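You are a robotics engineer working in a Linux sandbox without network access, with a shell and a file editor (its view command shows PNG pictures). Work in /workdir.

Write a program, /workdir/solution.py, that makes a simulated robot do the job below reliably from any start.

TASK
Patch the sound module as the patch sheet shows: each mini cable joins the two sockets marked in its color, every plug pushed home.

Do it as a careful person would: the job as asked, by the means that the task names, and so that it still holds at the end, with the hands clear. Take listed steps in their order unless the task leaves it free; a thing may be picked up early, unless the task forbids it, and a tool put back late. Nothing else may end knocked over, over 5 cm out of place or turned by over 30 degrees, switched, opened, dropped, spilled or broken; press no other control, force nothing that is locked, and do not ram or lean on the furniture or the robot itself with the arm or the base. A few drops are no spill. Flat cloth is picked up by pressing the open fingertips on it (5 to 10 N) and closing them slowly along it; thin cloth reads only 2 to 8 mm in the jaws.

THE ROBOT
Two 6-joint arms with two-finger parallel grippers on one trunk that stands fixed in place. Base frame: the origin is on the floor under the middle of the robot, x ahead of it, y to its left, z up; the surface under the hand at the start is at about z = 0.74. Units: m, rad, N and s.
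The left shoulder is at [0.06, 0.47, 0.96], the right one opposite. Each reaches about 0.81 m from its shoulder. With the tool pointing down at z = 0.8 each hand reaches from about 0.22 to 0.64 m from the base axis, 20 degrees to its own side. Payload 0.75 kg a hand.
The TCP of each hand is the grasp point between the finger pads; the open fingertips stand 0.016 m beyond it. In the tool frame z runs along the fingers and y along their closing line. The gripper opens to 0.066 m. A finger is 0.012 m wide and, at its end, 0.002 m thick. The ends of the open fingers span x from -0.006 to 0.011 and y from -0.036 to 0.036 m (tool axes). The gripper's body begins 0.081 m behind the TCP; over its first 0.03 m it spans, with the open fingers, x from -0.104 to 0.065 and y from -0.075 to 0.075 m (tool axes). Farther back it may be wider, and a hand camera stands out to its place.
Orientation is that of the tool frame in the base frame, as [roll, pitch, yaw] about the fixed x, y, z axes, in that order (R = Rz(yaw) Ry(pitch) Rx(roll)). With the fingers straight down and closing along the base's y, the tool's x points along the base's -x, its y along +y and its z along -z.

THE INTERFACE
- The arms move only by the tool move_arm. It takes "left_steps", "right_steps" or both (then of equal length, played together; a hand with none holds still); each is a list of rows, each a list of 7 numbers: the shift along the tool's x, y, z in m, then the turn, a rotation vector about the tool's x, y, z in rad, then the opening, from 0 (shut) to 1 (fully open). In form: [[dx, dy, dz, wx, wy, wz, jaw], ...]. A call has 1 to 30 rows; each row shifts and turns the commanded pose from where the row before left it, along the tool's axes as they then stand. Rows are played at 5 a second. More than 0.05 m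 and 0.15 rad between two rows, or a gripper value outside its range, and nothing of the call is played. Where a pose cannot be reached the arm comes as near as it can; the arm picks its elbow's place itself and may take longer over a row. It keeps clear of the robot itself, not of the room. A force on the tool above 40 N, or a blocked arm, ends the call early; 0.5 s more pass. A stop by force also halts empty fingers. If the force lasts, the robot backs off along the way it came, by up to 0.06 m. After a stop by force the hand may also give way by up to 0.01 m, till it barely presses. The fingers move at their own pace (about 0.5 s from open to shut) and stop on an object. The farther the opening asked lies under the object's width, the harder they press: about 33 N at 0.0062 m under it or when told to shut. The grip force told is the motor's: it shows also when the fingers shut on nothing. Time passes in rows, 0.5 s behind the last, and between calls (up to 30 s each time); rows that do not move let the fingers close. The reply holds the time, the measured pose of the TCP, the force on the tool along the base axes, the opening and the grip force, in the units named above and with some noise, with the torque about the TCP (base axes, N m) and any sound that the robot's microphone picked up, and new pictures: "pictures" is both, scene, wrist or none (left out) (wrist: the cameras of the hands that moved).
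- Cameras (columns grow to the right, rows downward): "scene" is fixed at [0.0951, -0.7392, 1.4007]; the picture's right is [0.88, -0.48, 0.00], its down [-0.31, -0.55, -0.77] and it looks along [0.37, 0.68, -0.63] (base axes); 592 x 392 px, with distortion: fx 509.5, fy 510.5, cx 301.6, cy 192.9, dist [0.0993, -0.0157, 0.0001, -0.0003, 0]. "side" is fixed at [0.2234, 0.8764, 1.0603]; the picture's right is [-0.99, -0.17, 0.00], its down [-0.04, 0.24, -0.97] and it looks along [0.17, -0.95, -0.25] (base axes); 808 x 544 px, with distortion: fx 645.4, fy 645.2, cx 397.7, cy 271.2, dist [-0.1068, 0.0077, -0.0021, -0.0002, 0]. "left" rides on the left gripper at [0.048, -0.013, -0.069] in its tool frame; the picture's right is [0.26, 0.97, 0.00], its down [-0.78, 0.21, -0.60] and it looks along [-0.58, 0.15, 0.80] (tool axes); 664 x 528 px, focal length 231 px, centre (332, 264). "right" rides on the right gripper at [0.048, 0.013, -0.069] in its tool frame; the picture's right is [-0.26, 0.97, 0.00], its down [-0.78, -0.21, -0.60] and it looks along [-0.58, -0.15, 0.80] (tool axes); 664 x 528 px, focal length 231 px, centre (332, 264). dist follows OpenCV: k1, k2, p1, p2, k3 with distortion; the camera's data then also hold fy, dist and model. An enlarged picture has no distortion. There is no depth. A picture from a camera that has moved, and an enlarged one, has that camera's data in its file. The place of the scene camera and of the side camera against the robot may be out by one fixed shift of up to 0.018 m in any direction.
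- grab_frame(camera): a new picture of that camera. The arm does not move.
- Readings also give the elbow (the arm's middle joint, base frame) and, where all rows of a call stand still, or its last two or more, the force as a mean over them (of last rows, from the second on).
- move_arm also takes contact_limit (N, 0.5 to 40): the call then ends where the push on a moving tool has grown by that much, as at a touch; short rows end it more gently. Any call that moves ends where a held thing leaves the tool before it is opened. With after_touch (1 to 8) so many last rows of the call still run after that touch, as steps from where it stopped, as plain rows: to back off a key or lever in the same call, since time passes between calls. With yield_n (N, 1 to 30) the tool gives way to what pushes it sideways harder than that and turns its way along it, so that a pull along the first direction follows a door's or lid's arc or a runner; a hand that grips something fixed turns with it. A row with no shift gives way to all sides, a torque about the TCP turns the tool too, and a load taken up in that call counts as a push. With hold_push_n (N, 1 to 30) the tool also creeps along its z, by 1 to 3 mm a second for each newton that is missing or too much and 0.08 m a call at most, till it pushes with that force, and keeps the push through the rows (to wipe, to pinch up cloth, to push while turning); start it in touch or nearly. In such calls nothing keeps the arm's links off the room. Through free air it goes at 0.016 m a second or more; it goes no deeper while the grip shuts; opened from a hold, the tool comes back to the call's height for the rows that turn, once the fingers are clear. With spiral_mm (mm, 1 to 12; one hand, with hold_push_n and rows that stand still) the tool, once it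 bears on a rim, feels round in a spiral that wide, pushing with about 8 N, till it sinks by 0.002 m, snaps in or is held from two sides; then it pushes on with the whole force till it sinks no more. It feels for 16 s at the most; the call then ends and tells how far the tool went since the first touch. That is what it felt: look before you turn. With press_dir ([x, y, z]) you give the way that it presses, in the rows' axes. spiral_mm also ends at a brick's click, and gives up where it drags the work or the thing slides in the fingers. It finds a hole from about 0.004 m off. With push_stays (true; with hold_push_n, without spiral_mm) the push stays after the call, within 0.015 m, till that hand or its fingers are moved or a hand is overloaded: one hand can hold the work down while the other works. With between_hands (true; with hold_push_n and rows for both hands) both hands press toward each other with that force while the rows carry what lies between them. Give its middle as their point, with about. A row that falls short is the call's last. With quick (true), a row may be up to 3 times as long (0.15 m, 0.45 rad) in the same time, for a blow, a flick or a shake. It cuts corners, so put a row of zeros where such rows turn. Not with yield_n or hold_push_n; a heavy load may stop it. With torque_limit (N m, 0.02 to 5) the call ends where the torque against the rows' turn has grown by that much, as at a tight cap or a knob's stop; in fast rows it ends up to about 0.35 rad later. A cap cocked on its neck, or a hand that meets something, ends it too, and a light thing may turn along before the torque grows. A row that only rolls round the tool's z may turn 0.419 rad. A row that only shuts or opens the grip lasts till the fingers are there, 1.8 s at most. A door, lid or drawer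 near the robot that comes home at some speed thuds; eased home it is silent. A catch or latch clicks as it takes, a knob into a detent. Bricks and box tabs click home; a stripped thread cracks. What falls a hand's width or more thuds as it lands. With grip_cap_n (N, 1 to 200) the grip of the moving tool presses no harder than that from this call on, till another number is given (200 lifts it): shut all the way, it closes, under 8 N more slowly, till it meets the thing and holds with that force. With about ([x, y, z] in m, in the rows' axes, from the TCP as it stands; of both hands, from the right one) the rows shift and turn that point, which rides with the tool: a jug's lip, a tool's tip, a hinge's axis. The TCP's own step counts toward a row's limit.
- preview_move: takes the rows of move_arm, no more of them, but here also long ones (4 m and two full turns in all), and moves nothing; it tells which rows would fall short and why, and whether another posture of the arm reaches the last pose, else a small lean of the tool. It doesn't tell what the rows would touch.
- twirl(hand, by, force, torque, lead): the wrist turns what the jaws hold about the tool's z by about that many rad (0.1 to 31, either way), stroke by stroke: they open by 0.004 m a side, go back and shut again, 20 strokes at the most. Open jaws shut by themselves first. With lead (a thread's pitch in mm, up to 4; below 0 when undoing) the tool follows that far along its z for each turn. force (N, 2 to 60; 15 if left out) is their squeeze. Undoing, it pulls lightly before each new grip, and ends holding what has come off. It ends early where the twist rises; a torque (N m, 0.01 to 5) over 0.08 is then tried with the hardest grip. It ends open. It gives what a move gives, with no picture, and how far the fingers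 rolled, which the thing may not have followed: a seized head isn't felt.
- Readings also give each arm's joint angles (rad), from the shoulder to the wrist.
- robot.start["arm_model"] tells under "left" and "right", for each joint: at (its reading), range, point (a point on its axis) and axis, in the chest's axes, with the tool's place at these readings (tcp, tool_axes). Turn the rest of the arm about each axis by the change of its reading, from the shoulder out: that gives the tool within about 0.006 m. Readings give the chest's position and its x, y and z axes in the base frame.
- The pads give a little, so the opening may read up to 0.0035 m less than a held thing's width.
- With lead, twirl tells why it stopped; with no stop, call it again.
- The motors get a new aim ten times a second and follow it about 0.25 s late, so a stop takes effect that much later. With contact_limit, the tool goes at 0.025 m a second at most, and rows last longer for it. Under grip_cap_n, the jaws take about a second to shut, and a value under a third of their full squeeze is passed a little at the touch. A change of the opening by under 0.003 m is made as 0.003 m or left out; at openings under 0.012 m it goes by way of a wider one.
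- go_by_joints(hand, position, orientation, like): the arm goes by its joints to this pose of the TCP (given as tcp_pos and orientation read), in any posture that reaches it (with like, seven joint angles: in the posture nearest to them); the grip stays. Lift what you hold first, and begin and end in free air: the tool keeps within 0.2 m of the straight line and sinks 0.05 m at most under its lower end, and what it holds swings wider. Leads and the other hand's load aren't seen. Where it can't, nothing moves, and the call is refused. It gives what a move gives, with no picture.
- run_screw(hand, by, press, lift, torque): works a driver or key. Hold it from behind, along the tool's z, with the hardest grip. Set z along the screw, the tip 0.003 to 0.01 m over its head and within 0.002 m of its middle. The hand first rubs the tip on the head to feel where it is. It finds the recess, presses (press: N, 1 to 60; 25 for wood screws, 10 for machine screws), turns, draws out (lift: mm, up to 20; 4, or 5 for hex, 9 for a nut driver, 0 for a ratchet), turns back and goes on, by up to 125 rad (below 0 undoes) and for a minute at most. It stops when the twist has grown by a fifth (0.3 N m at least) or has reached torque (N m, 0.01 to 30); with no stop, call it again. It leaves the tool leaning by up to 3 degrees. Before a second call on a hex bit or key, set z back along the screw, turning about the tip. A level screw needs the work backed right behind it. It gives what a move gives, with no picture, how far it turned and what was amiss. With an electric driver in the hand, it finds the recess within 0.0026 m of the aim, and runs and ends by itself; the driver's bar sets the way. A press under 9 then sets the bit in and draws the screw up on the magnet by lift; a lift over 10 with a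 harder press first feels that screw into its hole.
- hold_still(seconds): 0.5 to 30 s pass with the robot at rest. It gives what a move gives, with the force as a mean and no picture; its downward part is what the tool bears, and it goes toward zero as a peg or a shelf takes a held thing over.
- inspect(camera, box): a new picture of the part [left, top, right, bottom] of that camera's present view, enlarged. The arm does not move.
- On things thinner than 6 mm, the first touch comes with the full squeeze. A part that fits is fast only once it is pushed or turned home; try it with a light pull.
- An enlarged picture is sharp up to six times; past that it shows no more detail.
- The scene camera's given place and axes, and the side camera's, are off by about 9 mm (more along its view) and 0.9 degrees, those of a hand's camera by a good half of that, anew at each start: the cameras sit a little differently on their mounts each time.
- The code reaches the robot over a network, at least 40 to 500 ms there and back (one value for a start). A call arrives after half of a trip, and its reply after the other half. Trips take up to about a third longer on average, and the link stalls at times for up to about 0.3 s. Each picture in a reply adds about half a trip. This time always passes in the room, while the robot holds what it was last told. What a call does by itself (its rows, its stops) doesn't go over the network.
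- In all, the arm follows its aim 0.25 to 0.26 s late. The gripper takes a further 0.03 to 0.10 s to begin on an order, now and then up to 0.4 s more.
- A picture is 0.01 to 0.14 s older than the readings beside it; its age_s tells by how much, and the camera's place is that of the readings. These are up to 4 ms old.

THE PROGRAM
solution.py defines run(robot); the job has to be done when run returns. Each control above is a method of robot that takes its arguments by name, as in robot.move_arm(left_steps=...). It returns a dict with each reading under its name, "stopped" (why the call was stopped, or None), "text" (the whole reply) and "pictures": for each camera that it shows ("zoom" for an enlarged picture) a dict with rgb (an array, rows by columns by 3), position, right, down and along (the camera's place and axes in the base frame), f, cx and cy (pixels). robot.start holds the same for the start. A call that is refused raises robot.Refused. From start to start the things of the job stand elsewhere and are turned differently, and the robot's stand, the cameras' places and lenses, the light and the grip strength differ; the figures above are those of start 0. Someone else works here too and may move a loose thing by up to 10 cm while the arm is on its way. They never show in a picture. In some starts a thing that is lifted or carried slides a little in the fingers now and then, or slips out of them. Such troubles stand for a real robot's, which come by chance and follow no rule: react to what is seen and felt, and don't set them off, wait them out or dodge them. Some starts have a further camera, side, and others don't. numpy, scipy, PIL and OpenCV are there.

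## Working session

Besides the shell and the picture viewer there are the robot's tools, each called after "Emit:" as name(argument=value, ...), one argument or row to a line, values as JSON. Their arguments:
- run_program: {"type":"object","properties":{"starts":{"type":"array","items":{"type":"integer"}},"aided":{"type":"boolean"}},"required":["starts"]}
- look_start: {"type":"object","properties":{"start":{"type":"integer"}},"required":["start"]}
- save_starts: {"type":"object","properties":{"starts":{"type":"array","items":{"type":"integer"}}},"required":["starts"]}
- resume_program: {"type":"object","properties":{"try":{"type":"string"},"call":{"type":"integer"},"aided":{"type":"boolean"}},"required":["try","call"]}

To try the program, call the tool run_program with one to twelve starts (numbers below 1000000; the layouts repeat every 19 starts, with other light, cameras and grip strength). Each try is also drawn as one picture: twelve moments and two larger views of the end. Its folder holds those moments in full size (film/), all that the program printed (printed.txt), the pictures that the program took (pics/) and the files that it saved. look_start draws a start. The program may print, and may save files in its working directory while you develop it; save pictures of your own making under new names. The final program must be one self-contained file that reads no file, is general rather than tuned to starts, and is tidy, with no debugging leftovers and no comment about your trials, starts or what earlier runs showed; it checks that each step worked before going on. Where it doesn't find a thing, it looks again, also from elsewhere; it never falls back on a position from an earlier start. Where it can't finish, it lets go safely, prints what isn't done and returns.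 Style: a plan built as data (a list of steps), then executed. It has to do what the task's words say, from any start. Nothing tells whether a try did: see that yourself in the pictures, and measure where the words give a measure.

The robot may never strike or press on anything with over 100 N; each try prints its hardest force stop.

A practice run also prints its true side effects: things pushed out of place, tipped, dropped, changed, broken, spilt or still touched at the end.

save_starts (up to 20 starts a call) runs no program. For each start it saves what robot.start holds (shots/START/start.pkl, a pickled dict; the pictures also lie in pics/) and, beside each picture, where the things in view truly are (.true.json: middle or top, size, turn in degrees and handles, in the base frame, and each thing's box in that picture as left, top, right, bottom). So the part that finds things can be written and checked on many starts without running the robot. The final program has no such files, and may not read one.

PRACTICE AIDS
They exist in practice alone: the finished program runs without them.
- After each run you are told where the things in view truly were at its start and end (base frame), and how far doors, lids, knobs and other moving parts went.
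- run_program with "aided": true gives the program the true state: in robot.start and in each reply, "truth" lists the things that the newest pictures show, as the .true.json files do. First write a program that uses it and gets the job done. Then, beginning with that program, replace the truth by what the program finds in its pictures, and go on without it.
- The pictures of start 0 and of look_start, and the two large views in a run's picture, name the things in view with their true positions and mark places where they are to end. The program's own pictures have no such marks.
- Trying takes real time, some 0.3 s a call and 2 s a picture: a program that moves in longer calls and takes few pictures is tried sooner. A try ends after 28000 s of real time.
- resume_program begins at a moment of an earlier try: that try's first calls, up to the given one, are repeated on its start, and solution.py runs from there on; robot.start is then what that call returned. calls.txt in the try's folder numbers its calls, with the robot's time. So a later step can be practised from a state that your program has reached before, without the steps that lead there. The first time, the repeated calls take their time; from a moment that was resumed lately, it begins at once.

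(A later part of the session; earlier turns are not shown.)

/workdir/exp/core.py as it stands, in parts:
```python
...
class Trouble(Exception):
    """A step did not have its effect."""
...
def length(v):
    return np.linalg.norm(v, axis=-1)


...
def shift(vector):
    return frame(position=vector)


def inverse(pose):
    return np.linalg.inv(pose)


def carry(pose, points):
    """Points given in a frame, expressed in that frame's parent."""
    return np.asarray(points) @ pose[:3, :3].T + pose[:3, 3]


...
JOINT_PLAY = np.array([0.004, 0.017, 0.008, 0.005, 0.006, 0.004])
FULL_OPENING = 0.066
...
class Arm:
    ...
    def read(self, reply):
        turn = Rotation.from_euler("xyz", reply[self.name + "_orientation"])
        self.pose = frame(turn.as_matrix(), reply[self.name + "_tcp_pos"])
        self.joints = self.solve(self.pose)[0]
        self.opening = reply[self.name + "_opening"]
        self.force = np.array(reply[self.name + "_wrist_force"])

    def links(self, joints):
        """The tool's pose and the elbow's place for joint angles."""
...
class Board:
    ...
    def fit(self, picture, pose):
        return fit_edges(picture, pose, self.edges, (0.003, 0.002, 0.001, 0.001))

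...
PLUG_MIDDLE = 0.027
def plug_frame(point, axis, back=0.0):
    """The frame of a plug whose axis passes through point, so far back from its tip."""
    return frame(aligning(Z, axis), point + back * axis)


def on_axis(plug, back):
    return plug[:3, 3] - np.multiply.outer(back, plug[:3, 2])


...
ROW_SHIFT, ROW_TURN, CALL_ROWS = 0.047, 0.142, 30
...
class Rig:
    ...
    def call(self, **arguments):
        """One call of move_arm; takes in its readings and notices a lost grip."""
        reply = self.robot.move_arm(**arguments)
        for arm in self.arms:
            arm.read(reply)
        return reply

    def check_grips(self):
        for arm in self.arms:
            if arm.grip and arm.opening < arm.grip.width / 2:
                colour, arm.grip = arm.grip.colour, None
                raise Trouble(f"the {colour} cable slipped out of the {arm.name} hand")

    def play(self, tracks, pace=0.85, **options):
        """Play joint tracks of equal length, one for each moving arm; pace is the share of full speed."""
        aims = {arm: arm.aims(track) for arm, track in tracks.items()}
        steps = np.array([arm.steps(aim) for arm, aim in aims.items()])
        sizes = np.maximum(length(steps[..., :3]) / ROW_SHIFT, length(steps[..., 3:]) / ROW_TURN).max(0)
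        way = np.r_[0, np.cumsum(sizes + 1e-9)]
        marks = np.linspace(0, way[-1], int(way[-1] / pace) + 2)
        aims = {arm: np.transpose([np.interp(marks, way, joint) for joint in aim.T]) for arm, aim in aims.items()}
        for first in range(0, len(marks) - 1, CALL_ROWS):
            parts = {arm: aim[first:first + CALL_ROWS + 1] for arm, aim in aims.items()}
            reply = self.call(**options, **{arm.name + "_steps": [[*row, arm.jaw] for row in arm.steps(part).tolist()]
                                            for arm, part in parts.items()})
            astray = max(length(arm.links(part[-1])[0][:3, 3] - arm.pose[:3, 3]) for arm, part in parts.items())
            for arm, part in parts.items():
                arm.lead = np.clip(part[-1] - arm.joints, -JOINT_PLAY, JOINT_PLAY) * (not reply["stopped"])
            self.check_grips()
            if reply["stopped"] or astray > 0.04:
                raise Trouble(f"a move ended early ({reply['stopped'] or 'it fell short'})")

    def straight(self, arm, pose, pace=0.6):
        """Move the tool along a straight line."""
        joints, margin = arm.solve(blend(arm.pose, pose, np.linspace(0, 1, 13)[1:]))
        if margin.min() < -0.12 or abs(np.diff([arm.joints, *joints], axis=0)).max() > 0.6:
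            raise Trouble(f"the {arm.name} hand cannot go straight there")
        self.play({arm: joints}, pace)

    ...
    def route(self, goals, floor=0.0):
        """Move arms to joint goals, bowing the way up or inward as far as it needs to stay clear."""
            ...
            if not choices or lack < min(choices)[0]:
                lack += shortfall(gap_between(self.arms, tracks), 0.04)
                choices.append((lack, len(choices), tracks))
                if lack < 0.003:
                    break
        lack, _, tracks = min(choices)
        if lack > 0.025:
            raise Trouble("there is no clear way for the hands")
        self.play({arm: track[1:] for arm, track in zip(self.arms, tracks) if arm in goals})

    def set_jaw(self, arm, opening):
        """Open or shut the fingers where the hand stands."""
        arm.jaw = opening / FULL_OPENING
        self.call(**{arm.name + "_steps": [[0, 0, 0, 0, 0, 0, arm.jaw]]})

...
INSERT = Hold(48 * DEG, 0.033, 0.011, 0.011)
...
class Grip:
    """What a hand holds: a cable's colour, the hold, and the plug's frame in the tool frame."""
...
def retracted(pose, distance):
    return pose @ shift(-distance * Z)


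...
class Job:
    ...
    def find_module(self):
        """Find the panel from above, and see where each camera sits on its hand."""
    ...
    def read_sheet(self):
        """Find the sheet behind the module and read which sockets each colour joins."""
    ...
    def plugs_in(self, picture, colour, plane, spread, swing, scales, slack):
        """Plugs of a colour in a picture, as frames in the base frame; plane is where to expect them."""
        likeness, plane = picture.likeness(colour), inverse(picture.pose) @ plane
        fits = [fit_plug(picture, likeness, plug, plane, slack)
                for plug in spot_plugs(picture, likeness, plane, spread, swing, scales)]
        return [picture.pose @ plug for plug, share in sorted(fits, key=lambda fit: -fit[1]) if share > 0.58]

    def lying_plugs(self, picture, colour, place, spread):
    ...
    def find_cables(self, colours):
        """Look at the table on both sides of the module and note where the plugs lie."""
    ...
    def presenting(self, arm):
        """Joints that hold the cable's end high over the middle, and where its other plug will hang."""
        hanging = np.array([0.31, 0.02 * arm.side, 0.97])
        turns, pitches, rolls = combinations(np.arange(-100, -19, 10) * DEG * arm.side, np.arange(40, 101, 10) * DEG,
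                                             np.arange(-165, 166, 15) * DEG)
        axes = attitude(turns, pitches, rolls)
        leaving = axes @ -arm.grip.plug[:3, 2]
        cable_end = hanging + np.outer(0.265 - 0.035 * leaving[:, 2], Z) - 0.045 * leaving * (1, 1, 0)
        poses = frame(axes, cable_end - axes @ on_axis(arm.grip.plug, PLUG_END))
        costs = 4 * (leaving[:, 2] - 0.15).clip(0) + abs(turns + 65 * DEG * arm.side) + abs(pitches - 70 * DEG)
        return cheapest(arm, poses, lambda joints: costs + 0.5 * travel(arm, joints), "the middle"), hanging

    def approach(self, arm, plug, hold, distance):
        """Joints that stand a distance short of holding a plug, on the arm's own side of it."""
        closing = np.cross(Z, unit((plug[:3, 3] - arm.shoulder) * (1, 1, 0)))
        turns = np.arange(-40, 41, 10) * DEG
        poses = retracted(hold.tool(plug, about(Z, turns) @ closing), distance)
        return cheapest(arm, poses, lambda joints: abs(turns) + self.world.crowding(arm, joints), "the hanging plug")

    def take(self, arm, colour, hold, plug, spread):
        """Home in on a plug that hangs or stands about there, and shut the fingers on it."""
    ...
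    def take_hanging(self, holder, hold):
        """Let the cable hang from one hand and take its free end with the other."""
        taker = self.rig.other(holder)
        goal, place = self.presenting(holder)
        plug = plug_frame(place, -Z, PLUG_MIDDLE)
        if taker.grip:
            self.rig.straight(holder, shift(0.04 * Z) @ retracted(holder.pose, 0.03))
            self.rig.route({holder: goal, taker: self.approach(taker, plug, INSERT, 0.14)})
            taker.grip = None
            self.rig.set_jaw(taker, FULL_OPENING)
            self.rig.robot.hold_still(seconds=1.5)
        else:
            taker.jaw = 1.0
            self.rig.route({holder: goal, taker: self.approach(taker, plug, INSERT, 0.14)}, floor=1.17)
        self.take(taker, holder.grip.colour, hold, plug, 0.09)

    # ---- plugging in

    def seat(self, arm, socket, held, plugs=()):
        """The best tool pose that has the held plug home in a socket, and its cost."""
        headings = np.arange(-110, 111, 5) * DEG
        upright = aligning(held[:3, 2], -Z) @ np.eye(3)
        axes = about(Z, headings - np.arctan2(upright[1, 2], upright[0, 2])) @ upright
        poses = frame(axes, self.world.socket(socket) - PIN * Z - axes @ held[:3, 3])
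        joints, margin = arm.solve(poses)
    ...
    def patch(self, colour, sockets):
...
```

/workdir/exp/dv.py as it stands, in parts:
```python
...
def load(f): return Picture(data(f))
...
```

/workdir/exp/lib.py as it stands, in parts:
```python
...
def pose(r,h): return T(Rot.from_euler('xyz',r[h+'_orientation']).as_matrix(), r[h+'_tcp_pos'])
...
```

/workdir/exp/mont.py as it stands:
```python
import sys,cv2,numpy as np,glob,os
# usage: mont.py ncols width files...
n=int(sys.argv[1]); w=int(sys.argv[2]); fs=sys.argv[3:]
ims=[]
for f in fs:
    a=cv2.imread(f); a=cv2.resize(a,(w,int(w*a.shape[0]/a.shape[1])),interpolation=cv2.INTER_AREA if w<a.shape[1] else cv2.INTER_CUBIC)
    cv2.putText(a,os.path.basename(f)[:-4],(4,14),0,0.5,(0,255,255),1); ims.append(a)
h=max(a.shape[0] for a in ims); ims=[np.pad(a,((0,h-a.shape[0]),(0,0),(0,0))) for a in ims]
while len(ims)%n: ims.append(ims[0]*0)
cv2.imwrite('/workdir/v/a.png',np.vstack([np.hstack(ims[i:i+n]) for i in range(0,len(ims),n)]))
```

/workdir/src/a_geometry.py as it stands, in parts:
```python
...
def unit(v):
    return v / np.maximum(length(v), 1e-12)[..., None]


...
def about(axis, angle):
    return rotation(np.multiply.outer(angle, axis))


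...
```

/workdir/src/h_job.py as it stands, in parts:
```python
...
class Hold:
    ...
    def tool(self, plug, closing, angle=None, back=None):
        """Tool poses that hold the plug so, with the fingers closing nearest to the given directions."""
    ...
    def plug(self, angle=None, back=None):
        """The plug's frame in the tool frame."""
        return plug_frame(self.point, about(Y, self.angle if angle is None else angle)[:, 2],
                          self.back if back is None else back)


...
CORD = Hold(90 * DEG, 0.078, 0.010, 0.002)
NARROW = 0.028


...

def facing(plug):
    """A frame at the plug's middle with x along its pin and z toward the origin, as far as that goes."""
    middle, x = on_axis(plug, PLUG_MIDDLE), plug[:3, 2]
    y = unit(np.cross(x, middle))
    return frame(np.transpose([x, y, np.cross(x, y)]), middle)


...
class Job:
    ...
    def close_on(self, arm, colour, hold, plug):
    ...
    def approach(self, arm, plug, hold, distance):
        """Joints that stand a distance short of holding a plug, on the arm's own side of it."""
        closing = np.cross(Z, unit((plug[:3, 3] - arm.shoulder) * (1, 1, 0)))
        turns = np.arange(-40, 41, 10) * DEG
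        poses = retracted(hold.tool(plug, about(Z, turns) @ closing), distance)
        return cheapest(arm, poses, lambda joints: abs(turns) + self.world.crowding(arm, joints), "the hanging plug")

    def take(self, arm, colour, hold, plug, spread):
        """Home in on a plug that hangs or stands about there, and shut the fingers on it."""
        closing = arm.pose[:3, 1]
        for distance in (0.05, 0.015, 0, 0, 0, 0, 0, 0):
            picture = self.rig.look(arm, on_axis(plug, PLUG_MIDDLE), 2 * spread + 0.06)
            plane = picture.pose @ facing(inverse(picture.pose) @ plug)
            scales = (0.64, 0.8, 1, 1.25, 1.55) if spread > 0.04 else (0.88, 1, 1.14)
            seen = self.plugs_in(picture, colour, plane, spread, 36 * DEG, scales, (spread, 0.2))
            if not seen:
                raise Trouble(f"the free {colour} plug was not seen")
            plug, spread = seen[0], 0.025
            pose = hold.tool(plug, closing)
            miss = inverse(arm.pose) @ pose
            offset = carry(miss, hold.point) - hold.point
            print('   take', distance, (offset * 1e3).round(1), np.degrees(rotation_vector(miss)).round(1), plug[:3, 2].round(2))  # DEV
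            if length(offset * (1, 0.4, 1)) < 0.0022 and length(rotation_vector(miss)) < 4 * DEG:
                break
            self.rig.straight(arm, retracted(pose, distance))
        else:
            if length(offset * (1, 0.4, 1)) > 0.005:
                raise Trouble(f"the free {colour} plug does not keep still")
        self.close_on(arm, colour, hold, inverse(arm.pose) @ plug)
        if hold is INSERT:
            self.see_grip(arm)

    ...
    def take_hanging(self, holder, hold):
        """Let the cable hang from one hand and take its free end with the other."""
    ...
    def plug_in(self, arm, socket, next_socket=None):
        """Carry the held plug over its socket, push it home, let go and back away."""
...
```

Emit:
resume_program(
  try="013_start0",
  call=19,
  aided=true,
)

```text
start 0: the program ran to its end; ended at 46 s after 24 calls; force stops 0; side effects: yellow mini b is still touched; picture: runs/014_start0/film.png
truly, at the start (base frame, m): yellow mini cable middle [0.493, 0.395, 0.742]; yellow mini plug middle [0.394, 0.391, 0.745], turned -76.0 degrees; yellow mini plug middle [0.403, 0.354, 0.745], turned -76.0 degrees; green mini cable middle [0.554, 0.212, 0.742]; green mini plug middle [0.501, 0.23, 0.745], turned -100.0 degrees; green mini plug middle [0.494, 0.192, 0.745], turned -100.0 degrees; red mini cable middle [0.402, -0.258, 0.747]; red mini plug middle [0.305, -0.271, 0.745], turned -70.0 degrees; red mini plug middle [0.318, -0.306, 0.745], turned -70.0 degrees; purple mini cable middle [0.44, 0.289, 0.742]; purple mini plug middle [0.345, 0.263, 0.745], turned -64.0 degrees; purple mini plug middle [0.361, 0.229, 0.745], turned -64.0 degrees; blue mini cable middle [0.491, -0.252, 0.742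]; blue mini plug middle [0.406, -0.2, 0.745], turned -110.0 degrees; blue mini plug middle [0.393, -0.236, 0.745], turned -110.0 degrees; orange mini cable middle [0.488, -0.416, 0.742]
truly, at the end (base frame, m): yellow mini cable middle [0.305, -0.003, 1.113]; yellow mini plug middle [0.297, 0.0, 0.942], turned 168.0 degrees; yellow mini plug middle [0.24, -0.012, 1.25], turned -38.0 degrees; green mini cable middle [0.554, 0.212, 0.742]; green mini plug middle [0.501, 0.23, 0.745], turned -100.0 degrees; green mini plug middle [0.494, 0.192, 0.745], turned -100.0 degrees; red mini cable middle [0.402, -0.258, 0.747]; red mini plug middle [0.305, -0.271, 0.745], turned -70.0 degrees; red mini plug middle [0.318, -0.306, 0.745], turned -70.0 degrees; purple mini cable middle [0.44, 0.289, 0.742]; purple mini plug middle [0.345, 0.263, 0.745], turned -64.0 degrees; purple mini plug middle [0.361, 0.229, 0.745], turned -64.0 degrees; blue mini cable middle [0.491, -0.252, 0.742]; blue mini plug middle [0.406, -0.2, 0.745], turned -110.0 degrees; blue mini plug middle [0.393, -0.236, 0.745], turned -110.0 degrees; orange mini cable middle [0.488, -0.416, 0.742]
None [{'name': 'yellow mini cable', 'centre': [0.274, -0.006, 1.113], 'corners': [[0.217, -0.006, 0.979], [0.217, -0.006, 0.979], [0.305, -0.01, 1.126], [0.305, -0.009, 1.131]], 'top_z': 1.244}, {'name': 'yellow mini plug', 'centre': [0.207, -0.008, 0.958], 'size': [0.011, 0.011, 0.05], 'yaw': 168.0, 'ti
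None [('yellow mini cable', None), ('yellow mini plug', None), ('yellow mini plug', None)]
None [('yellow mini cable', None), ('yellow mini plug', None), ('yellow mini plug', None)]
None [('yellow mini cable', None), ('yellow mini plug', None), ('yellow mini plug', None)]
None [('yellow mini cable', None), ('yellow mini plug', None), ('yellow mini plug', None)]
None [('yellow mini cable', None), ('yellow mini plug', None), ('yellow mini plug', None)]
None [('yellow mini cable', None), ('yellow mini plug', None), ('yellow mini plug', None)]
None [('yellow mini cable', None), ('yellow mini plug', None), ('yellow mini plug', None)]
None [('yellow mini cable', None), ('yellow mini plug', None), ('yellow mini plug', None)]
None [('yellow mini cable', None), ('yellow mini plug', None), ('yellow mini plug', None)]
None [('yellow mini cable', None), ('yellow mini plug', None), ('yellow mini plug', None)]
None [('yellow mini cable', None), ('yellow mini plug', None), ('yellow mini plug', None)]
```

```bash
cd /workdir && cat > solution.py <<'E'
def run(robot):
    for i in range(14):
        r = robot.grab_frame(camera='side')
        p = [t for t in r['truth'] if t['name'] == 'yellow mini plug']
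        p = min(p, key=lambda t: t['centre'][2])
        print(p['centre'], p.get('tilt'), end=' ')
        if i == 0: print(p)
        print(robot.hold_still(seconds=0.5)['time'])
E
```

```text
(no output)
```

Emit:
resume_program(
  try="013_start0",
  call=19,
  aided=true,
)

```text
start 0: the program ran to its end; ended at 49 s after 28 calls; force stops 0; side effects: yellow mini b is still touched; picture: runs/015_start0/film.png
truly, at the start (base frame, m): yellow mini cable middle [0.493, 0.395, 0.742]; yellow mini plug middle [0.394, 0.391, 0.745], turned -76.0 degrees; yellow mini plug middle [0.403, 0.354, 0.745], turned -76.0 degrees; green mini cable middle [0.554, 0.212, 0.742]; green mini plug middle [0.501, 0.23, 0.745], turned -100.0 degrees; green mini plug middle [0.494, 0.192, 0.745], turned -100.0 degrees; red mini cable middle [0.402, -0.258, 0.747]; red mini plug middle [0.305, -0.271, 0.745], turned -70.0 degrees; red mini plug middle [0.318, -0.306, 0.745], turned -70.0 degrees; purple mini cable middle [0.44, 0.289, 0.742]; purple mini plug middle [0.345, 0.263, 0.745], turned -64.0 degrees; purple mini plug middle [0.361, 0.229, 0.745], turned -64.0 degrees; blue mini cable middle [0.491, -0.252, 0.742]; blue mini plug middle [0.406, -0.2, 0.745], turned -110.0 degrees; blue mini plug middle [0.393, -0.236, 0.745], turned -110.0 degrees; orange mini cable middle [0.488, -0.416, 0.742]
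truly, at the end (base frame, m): yellow mini cable middle [0.305, -0.002, 1.113]; yellow mini plug middle [0.297, 0.001, 0.943], turned 168.0 degrees; yellow mini plug middle [0.239, -0.012, 1.25], turned -38.0 degrees; green mini cable middle [0.554, 0.212, 0.742]; green mini plug middle [0.501, 0.23, 0.745], turned -100.0 degrees; green mini plug middle [0.494, 0.192, 0.745], turned -100.0 degrees; red mini cable middle [0.402, -0.258, 0.747]; red mini plug middle [0.305, -0.271, 0.745], turned -70.0 degrees; red mini plug middle [0.318, -0.306, 0.745], turned -70.0 degrees; purple mini cable middle [0.44, 0.289, 0.742]; purple mini plug middle [0.345, 0.263, 0.745], turned -64.0 degrees; purple mini plug middle [0.361, 0.229, 0.745], turned -64.0 degrees; blue mini cable middle [0.491, -0.252, 0.742]; blue mini plug middle [0.406, -0.2, 0.745], turned -110.0 degrees; blue mini plug middle [0.393, -0.236, 0.745], turned -110.0 degrees; orange mini cable middle [0.488, -0.416, 0.742]
[0.207, -0.008, 0.958] 25 {'name': 'yellow mini plug', 'centre': [0.207, -0.008, 0.958], 'size': [0.011, 0.011, 0.05], 'yaw': 168.0, 'tilt': 25, 'foot_top_z': [0.932, 0.984]}
31.9
[0.332, -0.01, 0.942] 7 33.2
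[0.328, 0.003, 0.944] 5 34.5
[0.307, 0.001, 0.942] 1 35.8
[0.299, 0.0, 0.942] 2 37.1
[0.299, 0.0, 0.942] 2 38.4
[0.299, 0.0, 0.942] 2 39.7
[0.299, 0.0, 0.942] 2 41.1
[0.298, 0.0, 0.942] 2 42.4
[0.298, 0.0, 0.942] 2 43.7
[0.297, 0.0, 0.942] 2 45.0
[0.297, 0.0, 0.942] 2 46.3
[0.297, 0.0, 0.942] 2 47.6
[0.297, 0.001, 0.943] 2 48.9
```

```bash
cd /workdir && head -3 runs/015_start0/calls.txt; tail -2 runs/015_start0/calls.txt; wc -l runs/015_start0/calls.txt; ls runs/015_start0; python3 - <<'E'
import pickle
s=pickle.load(open('/workdir/shots/0/start.pkl','rb')); print(list(s.keys())); print(s['pictures'].keys())
E
```

```text
1 1.3 s move_arm
2 1.4 s grab_frame
3 2.0 s grab_frame
46 47.7 s grab_frame
47 48.9 s hold_still
47 runs/015_start0/calls.txt
calls.txt
film
film.png
pics
printed.txt
solution.py
['stopped', 'text', 'time', 'left_tcp_pos', 'left_orientation', 'left_wrist_force', 'left_moment', 'left_opening', 'left_finger_force', 'left_joint angles', 'left_elbow', 'right_tcp_pos', 'right_orientation', 'right_wrist_force', 'right_moment', 'right_opening', 'right_finger_force', 'right_joint angles', 'right_elbow', 'chest position', 'chest axes', 'pictures', 'arm_model']
dict_keys(['scene', 'right', 'left', 'side'])
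```

```bash
cd /workdir && cat > dev/hook.py <<'E'

import pickle, traceback, time, sys, os
np.set_printoptions(precision=4, suppress=True, linewidth=190)
def hold_name(h): return [k for k, v in globals().items() if v is h and k.isupper()][0]
def snapshot(job):
    return dict(world=dict(vars(job.world)), job={k: v for k, v in vars(job).items() if isinstance(v, (dict, np.ndarray, list, set)) and k != 'arms'},
                arms=[{k: (vars(v) | {'hold': hold_name(v.hold)} if k == 'grip' and v else v) for k, v in vars(a).items() if k != 'lens'} for a in job.arms])
class Spy:
    def __init__(s, robot, n=0, start=None):
        s.r, s.n, s.job, s.start, s.Refused, s.t = robot, n, None, start or robot.start, robot.Refused, 0
        pickle.dump(s.start, open('start.pkl', 'wb'))
    def __getattr__(s, name):
        def f(**kw):
            s.n += 1
            r = getattr(s.r, name)(**kw)
            if 'time' in r: s.t = r['time']
            if s.job:
                pickle.dump(dict(n=s.n, name=name, kw=kw, text=r['text'], truth=r.get('truth'), **snapshot(s.job)), open('log.pkl', 'ab'))
            if 'heard' in r['text'] and 'hold_push_n' not in kw: print('   HEARD', s.n, r['text'][r['text'].index('heard'):][:40].split('\n')[0])
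            return r
        return f
def traced(job, spy, names):
    for name in names:
        def wrap(f, name=name):
            def g(*a, **k):
                print(f'[{spy.n} t={spy.t:.0f}] {name}', *[getattr(x, 'name', x) for x in a if isinstance(x, (str, tuple, Arm))])
                return f(*a, **k)
            return g
        if hasattr(job, name): setattr(job, name, wrap(getattr(job, name)))
STEPS = ['pick', 'take_hanging', 'plug_in', 'unplug', 'hand_over']
def fresh(robot):
    spy = Spy(robot); job = spy.job = Job(spy); traced(job, spy, STEPS)
    return job
def resumed(robot, run, n):
    d = '/workdir/runs/' + run + '/'
    spy = Spy(robot, n, pickle.load(open(d + 'start.pkl', 'rb'))); job = spy.job = Job(spy); traced(job, spy, STEPS)
    f = open(d + 'log.pkl', 'rb'); out = open('log.pkl', 'ab')
    while True:
        try: e = pickle.load(f)
        except EOFError: break
        if e['n'] > n: break
        pickle.dump(e, out)
    out.close()
    vars(job.world).update(e['world']); vars(job).update(e['job'])
    for a, v in zip(job.arms, e['arms']):
        vars(a).update(v)
        if a.grip:
            g = Grip.__new__(Grip); vars(g).update(a.grip); g.hold = globals()[g.hold]; a.grip = g
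        if 'left_tcp_pos' in robot.start: a.read(robot.start)
    return job
def tb(): print(''.join(traceback.format_exception(sys.exc_info()[1], limit=-2))[-600:])
E
cat > build.py <<'E'
import sys,glob
parts=sorted(glob.glob('/workdir/src/[a-z]_*.py'))
code=''.join(open(p).read() for p in parts)
open('/workdir/exp/core.py','w').write(code)
if len(sys.argv)>1:
    if sys.argv[1]=='final': code=''.join(l for l in code.splitlines(True) if '# DEV' not in l)
    else: code+='\n\n'+open('/workdir/dev/hook.py').read()+open(sys.argv[1]).read()
    compile(code,'solution.py','exec')
    open('/workdir/solution.py','w').write(code)
E
cat > dev/d1.py <<'E'
def run(robot):
    job = fresh(robot)
    try:
        job.find_module(); patch = job.wiring = job.read_sheet(); job.find_cables(patch)
        for c in ['yellow']: job.patch(c, patch[c])
    except Exception: tb()
E
python3 - <<'E'
import re
p='/workdir/src/g_rig.py'; s=open(p).read()
old=s[s.index("    def play(self"):s.index("    def straight(self")]
new='''    def play(self, tracks, pace=0.85, eased=False, **options):
        """Play joint tracks of equal length, one for each moving arm.

        pace is the share of full speed. An eased move starts and ends softly, so that cables swing little.
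        """
        aims = {arm: arm.aims(track) for arm, track in tracks.items()}
        steps = np.array([arm.steps(aim) for arm, aim in aims.items()])
        sizes = np.maximum(length(steps[..., :3]) / ROW_SHIFT, length(steps[..., 3:]) / ROW_TURN).max(0)
        way = np.r_[0, np.cumsum(sizes + 1e-9)]
        rows = max(way[-1] / pace * np.pi / 2, 12) if eased else way[-1] / pace
        calls = int(rows / CALL_ROWS) + 1
        shares = np.linspace(0, 1, int(rows / calls) + 2)
        for done in range(calls):
            marks = way[-1] * (done + (np.sin(shares * np.pi / 2) ** 2 if eased else shares)) / calls
            parts = {arm: np.transpose([np.interp(marks, way, joint) for joint in aim.T]) for arm, aim in aims.items()}
            reply = self.call(**options, **{arm.name + "_steps": [[*row, arm.jaw] for row in arm.steps(part).tolist()]
                                            for arm, part in parts.items()})
            astray = max(length(arm.links(part[-1])[0][:3, 3] - arm.pose[:3, 3]) for arm, part in parts.items())
            for arm, part in parts.items():
                arm.lead = np.clip(part[-1] - arm.joints, -JOINT_PLAY, JOINT_PLAY) * (not reply["stopped"])
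            self.check_grips()
            if reply["stopped"] or astray > 0.04:
                raise Trouble(f"a move ended early ({reply['stopped'] or 'it fell short'})")

'''
s=s.replace(old,new)
s=s.replace("self.play({arm: track[1:] for arm, track in zip(self.arms, tracks) if arm in goals})",
"""self.play({arm: track[1:] for arm, track in zip(self.arms, tracks) if arm in goals},
                  eased=any(arm.grip for arm in goals))""")
s=s.replace('''    def set_jaw(''','''    def wait(self, seconds):
        reply = self.robot.hold_still(seconds=seconds)
        for arm in self.arms:
            arm.read(reply)
        self.check_grips()

    def set_jaw(''')
open(p,'w').write(s)
p='/workdir/src/h_job.py'; s=open(p).read()
s=s.replace('''        return [picture.pose @ plug for plug, share in sorted(fits, key=lambda fit: -fit[1]) if share > 0.58]''',
'''        return [picture.pose @ plug for plug, share in sorted(fits, key=lambda fit: -fit[1])
                if share > 0.58 and abs(carry(inverse(plane), on_axis(plug, PLUG_MIDDLE))[2]) < 0.06 + slack[0] / 3]''')
s=s.replace("hanging = np.array([0.31, 0.02 * arm.side, 0.97])","hanging = np.array([0.31, 0.02 * arm.side, 0.95])").replace("0.265 - 0.035","0.295 - 0.035")
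old=s[s.index("        if taker.grip:\n"):s.index("    # ---- plugging in")]
new='''        if taker.grip:
            self.rig.straight(holder, shift(0.04 * Z) @ retracted(holder.pose, 0.03))
            self.rig.route({holder: goal, taker: self.approach(taker, shift(0.04 * Z) @ plug, INSERT, 0.01)})
            taker.grip = None
            self.rig.set_jaw(taker, FULL_OPENING)
            self.rig.straight(taker, taker.links(self.approach(taker, plug, INSERT, 0.12))[0])
        else:
            taker.jaw = 1.0
            self.rig.route({holder: goal, taker: self.approach(taker, plug, INSERT, 0.12)}, floor=1.17)
        self.rig.wait(2)
        self.take(taker, holder.grip.colour, hold, plug, 0.07)

'''
s=s.replace(old,new)
open(p,'w').write(s)
E
python3 build.py dev/d1.py
```

```text
(no output)
```

Emit:
run_program(
  starts=[0],
)

```text
start 0: the program ran to its end; ended at 65 s after 49 calls; force stops 0; side effects: yellow mini a is still touched; yellow mini is still touched; picture: runs/016_start0/film.png
truly, at the start (base frame, m): yellow mini cable middle [0.493, 0.395, 0.742]; yellow mini plug middle [0.394, 0.391, 0.745], turned -76.0 degrees; yellow mini plug middle [0.403, 0.354, 0.745], turned -76.0 degrees; green mini cable middle [0.554, 0.212, 0.742]; green mini plug middle [0.501, 0.23, 0.745], turned -100.0 degrees; green mini plug middle [0.494, 0.192, 0.745], turned -100.0 degrees; red mini cable middle [0.402, -0.258, 0.747]; red mini plug middle [0.305, -0.271, 0.745], turned -70.0 degrees; red mini plug middle [0.318, -0.306, 0.745], turned -70.0 degrees; purple mini cable middle [0.44, 0.289, 0.742]; purple mini plug middle [0.345, 0.263, 0.745], turned -64.0 degrees; purple mini plug middle [0.361, 0.229, 0.745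], turned -64.0 degrees; blue mini cable middle [0.491, -0.252, 0.742]; blue mini plug middle [0.406, -0.2, 0.745], turned -110.0 degrees; blue mini plug middle [0.393, -0.236, 0.745], turned -110.0 degrees; orange mini cable middle [0.488, -0.416, 0.742]
truly, at the end (base frame, m): yellow mini cable middle [0.342, -0.053, 1.121]; yellow mini plug middle [0.37, -0.021, 1.249], turned -95.0 degrees; yellow mini plug middle [0.354, -0.08, 0.954], turned 137.0 degrees; green mini cable middle [0.554, 0.212, 0.742]; green mini plug middle [0.501, 0.23, 0.745], turned -100.0 degrees; green mini plug middle [0.494, 0.192, 0.745], turned -100.0 degrees; red mini cable middle [0.402, -0.258, 0.747]; red mini plug middle [0.305, -0.271, 0.745], turned -70.0 degrees; red mini plug middle [0.318, -0.306, 0.745], turned -70.0 degrees; purple mini cable middle [0.44, 0.289, 0.742]; purple mini plug middle [0.345, 0.263, 0.745], turned -64.0 degrees; purple mini plug middle [0.361, 0.229, 0.745], turned -64.0 degrees; blue mini cable middle [0.491, -0.252, 0.742]; blue mini plug middle [0.406, -0.2, 0.745], turned -110.0 degrees; blue mini plug middle [0.393, -0.236, 0.745], turned -110.0 degrees; orange mini cable middle [0.488, -0.416, 0.742]
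yellow [((1, 0), 'left'), ((1, 3), 'right')]
[8 t=8] pick yellow
[18 t=29] take_hanging left
   take 0.05 [ 17.3  -5.4 106.3] [-2.6 -1.5  2.9] [-0.05  0.04 -1.  ]
   take 0.015 [-3.5  2.  46.2] [-0.   0.7  0.7] [-0.07  0.03 -1.  ]
   take 0 [-1.1 -1.7 16.2] [-0.2  5.8  0.6] [-0.12 -0.05 -0.99]
   take 0 [-0.1 -0.6 -1. ] [ 0.3  0.9 -0.2] [-0.12 -0.06 -0.99]
   grip 0.72 [28.5 -0.6 24.4] [49.2 -0.6]
[29 t=42] take_hanging right
   take 0.05 [ -0.3   2.3 104.7] [ 3.8 -0.1 -4.2] [-0.09 -0.03 -1.  ]
   take 0.015 [-2.2 -1.6 47.3] [ 0.1  1.  -0.2] [-0.1  -0.01 -0.99]
   take 0 [-2.2 -1.7 30.7] [-0.2  5.7 -0.3] [-0.14  0.07 -0.99]
   take 0 [-22.9  -1.3  22.2] [ 0.1  0.2 -0.1] [-0.15  0.08 -0.99]
   take 0 [-28.8   4.2  18.4] [ 2.2 -2.6 -1.7] [-0.17  0.02 -0.98]
   take 0 [-28.9  14.9  10.2] [ 1.5 -3.6 -0.6] [-0.17 -0.05 -0.98]
   take 0 [-25.1  18.6   1.2] [ 0.2 -0.1 -0.5] [-0.18 -0.05 -0.98]
Traceback (most recent call last):
  File "solution.py", line 1075, in take_hanging
    self.take(taker, holder.grip.colour, hold, plug, 0.07)
    ~~~~~~~~~^^^^^^^^^^^^^^^^^^^^^^^^^^^^^^^^^^^^^^^^^^^^^
  File "solution.py", line 1027, in take
    raise Trouble(f"the free {colour} plug was not seen")
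<run_path>.Trouble: the free yellow plug was not seen
```

```bash
cd /workdir && python3 exp/mont.py 4 400 $(ls runs/016_start0/pics/*.png | tail -13 | sed -n '2p;3p;4p;5p;6p;7p;8p;9p;10p;11p;12p;13p')
```

```text
(no output)
```

View /workdir/v/a.png

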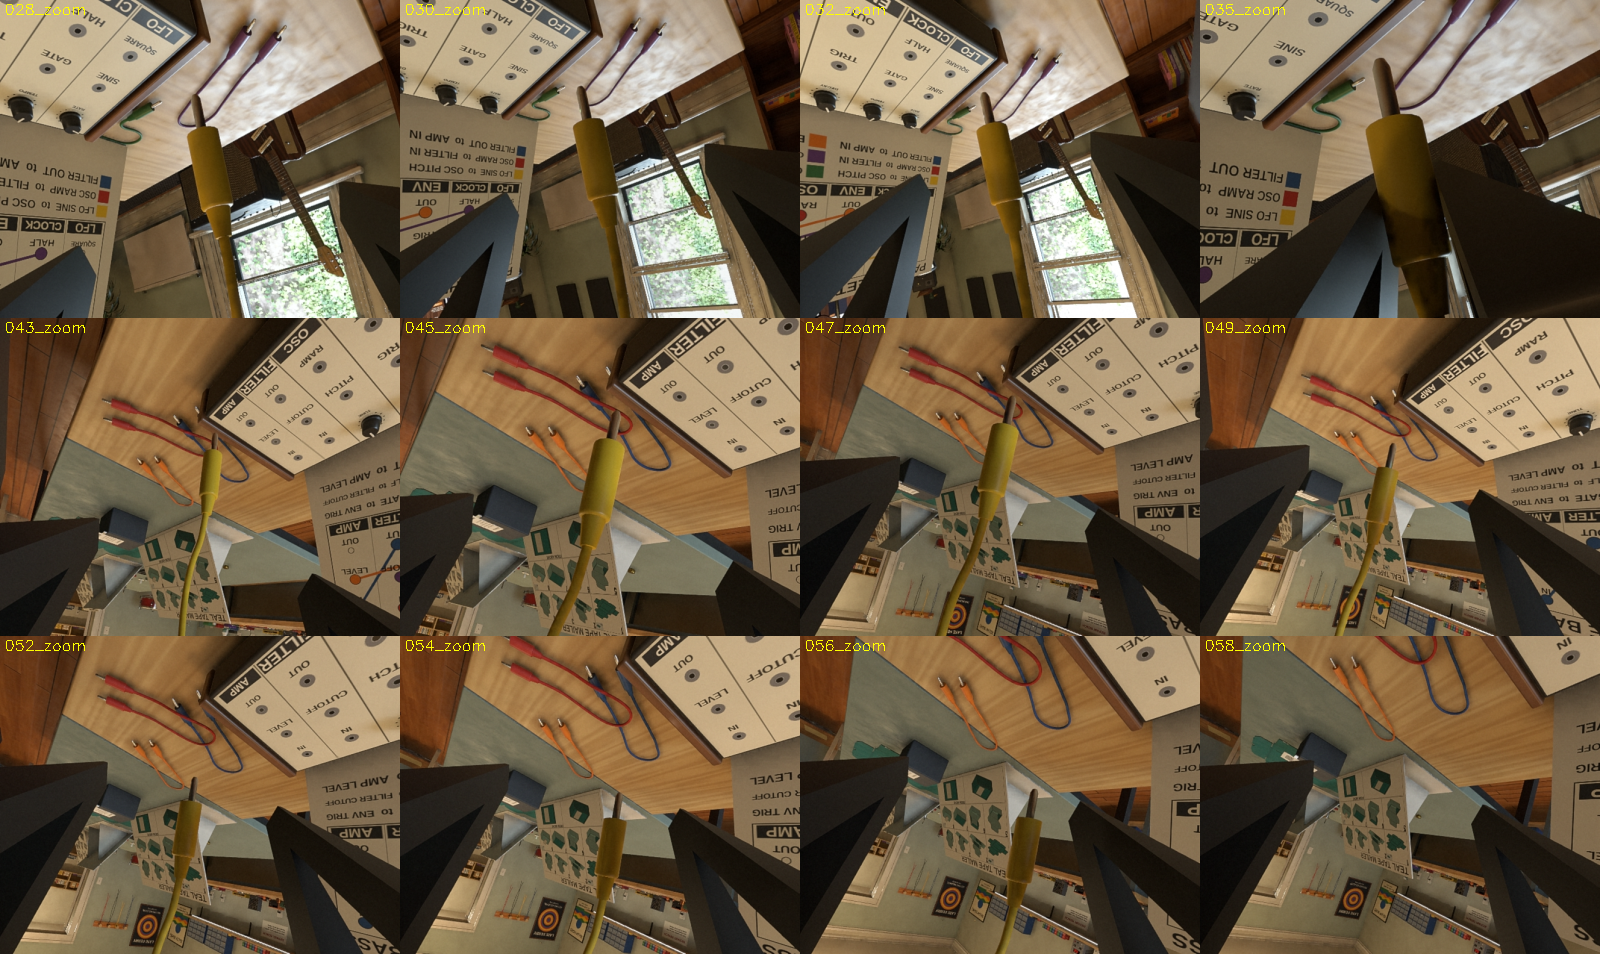

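```bash
cd /workdir && sed -n '30,42p' runs/016_start0/calls.txt | tr '\n' ';'; cat > solution.py <<'E'
def run(robot):
    robot.grab_frame(camera='side'); robot.inspect(camera='side', box=[200,0,600,400]); robot.inspect(camera='scene', box=[0,0,300,200]); robot.grab_frame(camera='left'); robot.grab_frame(camera='right')
E
```

```text
30 43.7 s move_arm;31 49.2 s move_arm;32 50.9 s move_arm;33 52.3 s move_arm;34 54.9 s hold_still;35 55.0 s inspect;36 56.5 s move_arm;37 56.6 s inspect;38 57.8 s move_arm;39 57.9 s inspect;40 59.1 s move_arm;41 59.2 s inspect;42 60.4 s move_arm;
```

Emit:
resume_program(
  try="016_start0",
  call=38,
)

```text
start 0: the program ran to its end; ended at 59 s after 5 calls; force stops 0; side effects: yellow mini a is still touched; yellow mini is still touched; picture: runs/017_start0/film.png
truly, at the start (base frame, m): yellow mini cable middle [0.493, 0.395, 0.742]; yellow mini plug middle [0.394, 0.391, 0.745], turned -76.0 degrees; yellow mini plug middle [0.403, 0.354, 0.745], turned -76.0 degrees; green mini cable middle [0.554, 0.212, 0.742]; green mini plug middle [0.501, 0.23, 0.745], turned -100.0 degrees; green mini plug middle [0.494, 0.192, 0.745], turned -100.0 degrees; red mini cable middle [0.402, -0.258, 0.747]; red mini plug middle [0.305, -0.271, 0.745], turned -70.0 degrees; red mini plug middle [0.318, -0.306, 0.745], turned -70.0 degrees; purple mini cable middle [0.44, 0.289, 0.742]; purple mini plug middle [0.345, 0.263, 0.745], turned -64.0 degrees; purple mini plug middle [0.361, 0.229, 0.745], turned -64.0 degrees; blue mini cable middle [0.491, -0.252, 0.742]; blue mini plug middle [0.406, -0.2, 0.745], turned -110.0 degrees; blue mini plug middle [0.393, -0.236, 0.745], turned -110.0 degrees; orange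 mini cable middle [0.488, -0.416, 0.742]
truly, at the end (base frame, m): yellow mini cable middle [0.312, -0.016, 1.12]; yellow mini plug middle [0.37, -0.022, 1.249], turned -95.0 degrees; yellow mini plug middle [0.314, -0.03, 0.948], turned 117.0 degrees; green mini cable middle [0.554, 0.212, 0.742]; green mini plug middle [0.501, 0.23, 0.745], turned -100.0 degrees; green mini plug middle [0.494, 0.192, 0.745], turned -100.0 degrees; red mini cable middle [0.402, -0.258, 0.747]; red mini plug middle [0.305, -0.271, 0.745], turned -70.0 degrees; red mini plug middle [0.318, -0.306, 0.745], turned -70.0 degrees; purple mini cable middle [0.44, 0.289, 0.742]; purple mini plug middle [0.345, 0.263, 0.745], turned -64.0 degrees; purple mini plug middle [0.361, 0.229, 0.745], turned -64.0 degrees; blue mini cable middle [0.491, -0.252, 0.742]; blue mini plug middle [0.406, -0.2, 0.745], turned -110.0 degrees; blue mini plug middle [0.393, -0.236, 0.745], turned -110.0 degrees; orange mini cable middle [0.488, -0.416, 0.742]
```

```bash
cd /workdir && python3 exp/mont.py 3 560 $(ls runs/017_start0/pics/*.png | tail -5)
```

```text
(no output)
```

View /workdir/v/a.png

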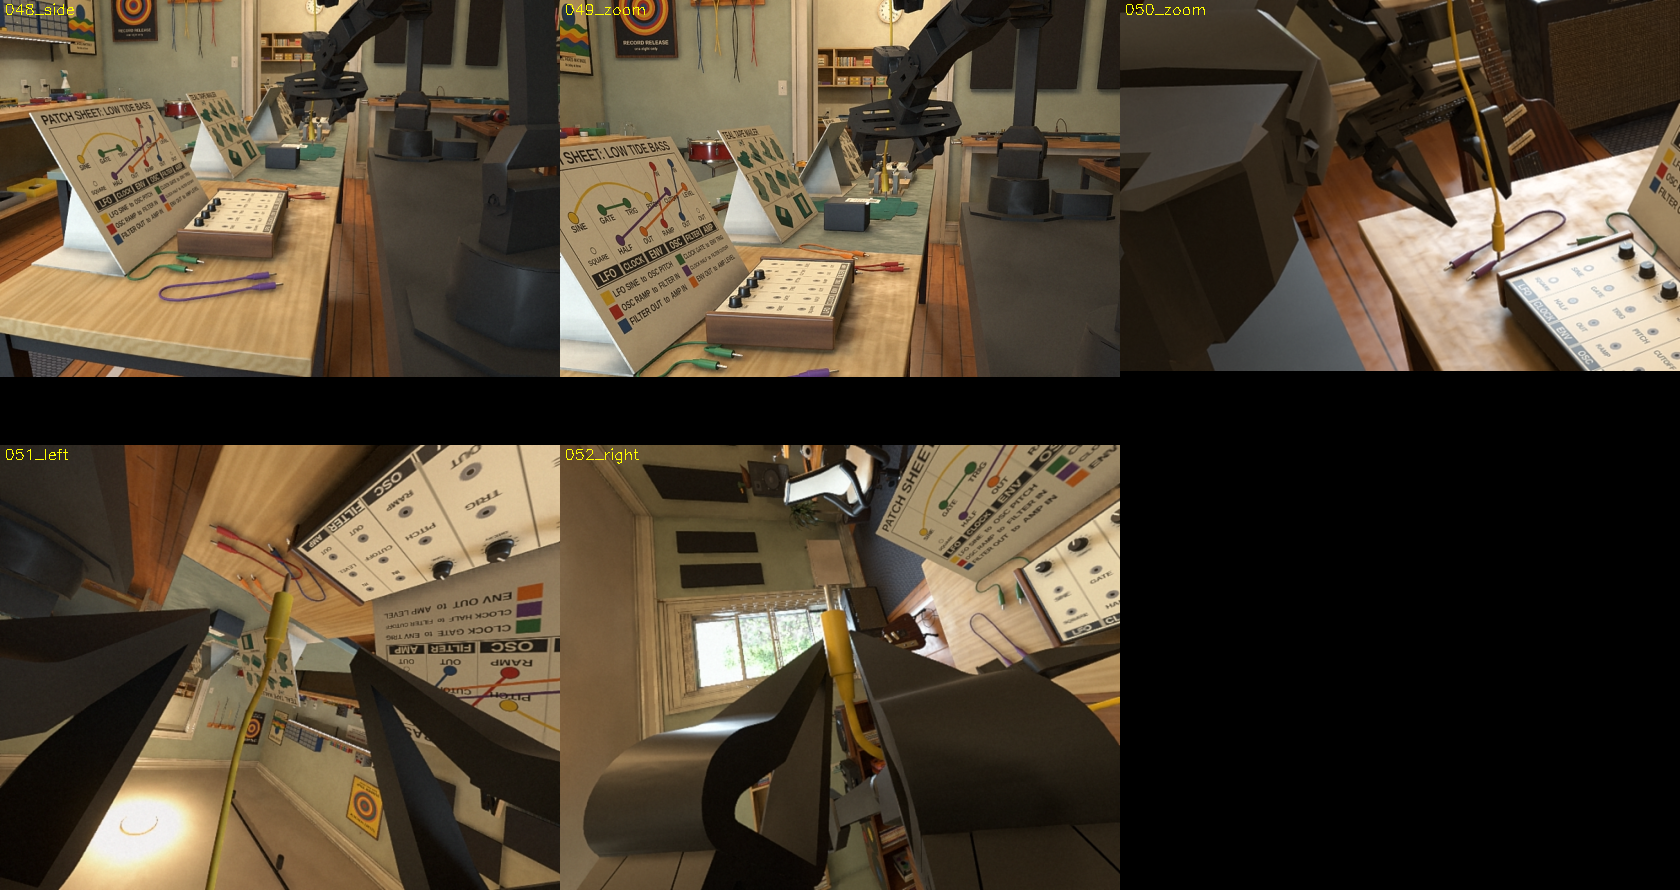

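```bash
cd /workdir && python3 - <<'E'
p='/workdir/src/h_job.py'; s=open(p).read()
s=s.replace('''def facing(plug):''','''def leaned(plug, arm, back):
    """The plug as if leaning sideways: a hand set to that passes its top bracket beside the cable."""
    outward = unit((plug[:3, 3] - arm.shoulder) * (1, 1, 0))
    return plug_frame(on_axis(plug, back), about(outward, LEAN * arm.side) @ plug[:3, 2], back)


def facing(plug):''')
s=s.replace("NARROW = 0.028\n","NARROW, LEAN = 0.028, 24 * DEG\n")
s=s.replace("poses = retracted(hold.tool(plug, about(Z, turns) @ closing), distance)","poses = retracted(hold.tool(leaned(plug, arm, hold.back), about(Z, turns) @ closing), distance)")
s=s.replace("            pose = hold.tool(plug, closing)\n","            pose = hold.tool(leaned(plug, arm, hold.back), closing)\n")
s=s.replace("        self.close_on(arm, colour, hold, inverse(arm.pose) @ plug)\n","        self.close_on(arm, colour, hold, inverse(arm.pose) @ leaned(plug, arm, hold.back))\n")
open(p,'w').write(s)
E
cat > dev/r.py <<'E'
def run(robot):
    job = resumed(robot, '016_start0', 18); L, R = job.arms
    try:
        job.take_hanging(L, INSERT); job.take_hanging(R, INSERT)
        job.plug_in(L, (1, 0), (1, 3)); job.plug_in(R, (1, 3))
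    except Exception: tb()
E
python3 build.py dev/r.py
```

```text
(no output)
```

Emit:
resume_program(
  try="016_start0",
  call=18,
)

```text
start 0: the program ran to its end; ended at 73 s after 35 calls; force stops 0; side effects: yellow mini a is still touched; yellow mini b is still touched; picture: runs/018_start0/film.png
truly, at the start (base frame, m): yellow mini cable middle [0.493, 0.395, 0.742]; yellow mini plug middle [0.394, 0.391, 0.745], turned -76.0 degrees; yellow mini plug middle [0.403, 0.354, 0.745], turned -76.0 degrees; green mini cable middle [0.554, 0.212, 0.742]; green mini plug middle [0.501, 0.23, 0.745], turned -100.0 degrees; green mini plug middle [0.494, 0.192, 0.745], turned -100.0 degrees; red mini cable middle [0.402, -0.258, 0.747]; red mini plug middle [0.305, -0.271, 0.745], turned -70.0 degrees; red mini plug middle [0.318, -0.306, 0.745], turned -70.0 degrees; purple mini cable middle [0.44, 0.289, 0.742]; purple mini plug middle [0.345, 0.263, 0.745], turned -64.0 degrees; purple mini plug middle [0.361, 0.229, 0.745], turned -64.0 degrees; blue mini cable middle [0.491, -0.252, 0.742]; blue mini plug middle [0.406, -0.2, 0.745], turned -110.0 degrees; blue mini plug middle [0.393, -0.236, 0.745], turned -110.0 degrees; orange mini cable middle [0.488, -0.416, 0.742]
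truly, at the end (base frame, m): yellow mini cable middle [0.451, 0.033, 0.92]; yellow mini plug middle [0.372, -0.019, 0.91], turned 114.0 degrees; yellow mini plug middle [0.459, 0.121, 0.817], turned -66.0 degrees; green mini cable middle [0.554, 0.212, 0.742]; green mini plug middle [0.501, 0.23, 0.745], turned -100.0 degrees; green mini plug middle [0.494, 0.192, 0.745], turned -100.0 degrees; red mini cable middle [0.402, -0.258, 0.747]; red mini plug middle [0.305, -0.271, 0.745], turned -70.0 degrees; red mini plug middle [0.318, -0.306, 0.745], turned -70.0 degrees; purple mini cable middle [0.44, 0.289, 0.742]; purple mini plug middle [0.345, 0.263, 0.745], turned -64.0 degrees; purple mini plug middle [0.361, 0.229, 0.745], turned -64.0 degrees; blue mini cable middle [0.491, -0.252, 0.742]; blue mini plug middle [0.406, -0.2, 0.745], turned -110.0 degrees; blue mini plug middle [0.393, -0.236, 0.745], turned -110.0 degrees; orange mini cable middle [0.488, -0.416, 0.742]
[18 t=0] take_hanging left
   take 0.05 [ 20.5 -16.  109.6] [-2.3  2.5  2.7] [-0.07 -0.01 -1.  ]
   take 0.015 [-2.5  0.4 43.9] [ 0.5 -3.8 -0.5] [-0.02  0.04 -1.  ]
   take 0 [-1.7 -2.9 15.8] [-0.7  4.8  0.7] [-0.08 -0.03 -1.  ]
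   take 0 [-0.1  1.8 -3.6] [-0.1  2.1  0.9] [-0.11 -0.06 -0.99]
   take 0 [ 1.  -0.2  0.1] [ 0.2 -3.4 -0.6] [-0.07 -0.02 -1.  ]
   grip 0 [28.7 -0.5 28.6] [44.6 -0.9]
[31 t=43] take_hanging right
   take 0.05 [ 13.3  12.4 117.3] [-3.   2.3  3.4] [ 0.07  0.07 -1.  ]
   take 0.015 [-4.5  1.6 45.7] [ 0.1 -0.1  0.2] [ 0.06  0.07 -1.  ]
   take 0 [-2.6 -1.  12.5] [ 0.1 -0.1 -0.2] [ 0.06  0.07 -1.  ]
   take 0 [-0.3 -2.2 -2.2] [ 0.4  0.7 -0.3] [ 0.05  0.08 -1.  ]
   take 0 [ 1.3 -2.1 -0.7] [ 0.3 -0.8 -0.1] [ 0.06  0.07 -1.  ]
   grip 0.53 [26.9 -0.6 30.4] [29.  -0.1]
[47 t=64] plug_in left (1, 0) (1, 3)
   line 0.035 [ -3.5  -2.8 105.5] [-1.5 -0.8  0. ] 159 0.89
   grip 0.65 [25.3 -0.3 32.7] [24.6 -0.2]
   line 0.012 [ 2.9 -1.2 32.1] [ 0.4  4.6 -0.1] 73 0.86
Traceback (most recent call last):
  File "solution.py", line 1129, in plug_in
    self.line_up(arm, socket, pose)
    ~~~~~~~~~~~~^^^^^^^^^^^^^^^^^^^
  File "solution.py", line 1143, in line_up
    raise Trouble("the panel was not seen")
<run_path>.Trouble: the panel was not seen
```

```bash
cd /workdir && python3 exp/mont.py 4 400 $(ls runs/018_start0/pics/*.png | tail -15 | sed -n '5p;6p;10p;11p;12p;13p;14p;15p')
```

```text
(no output)
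```

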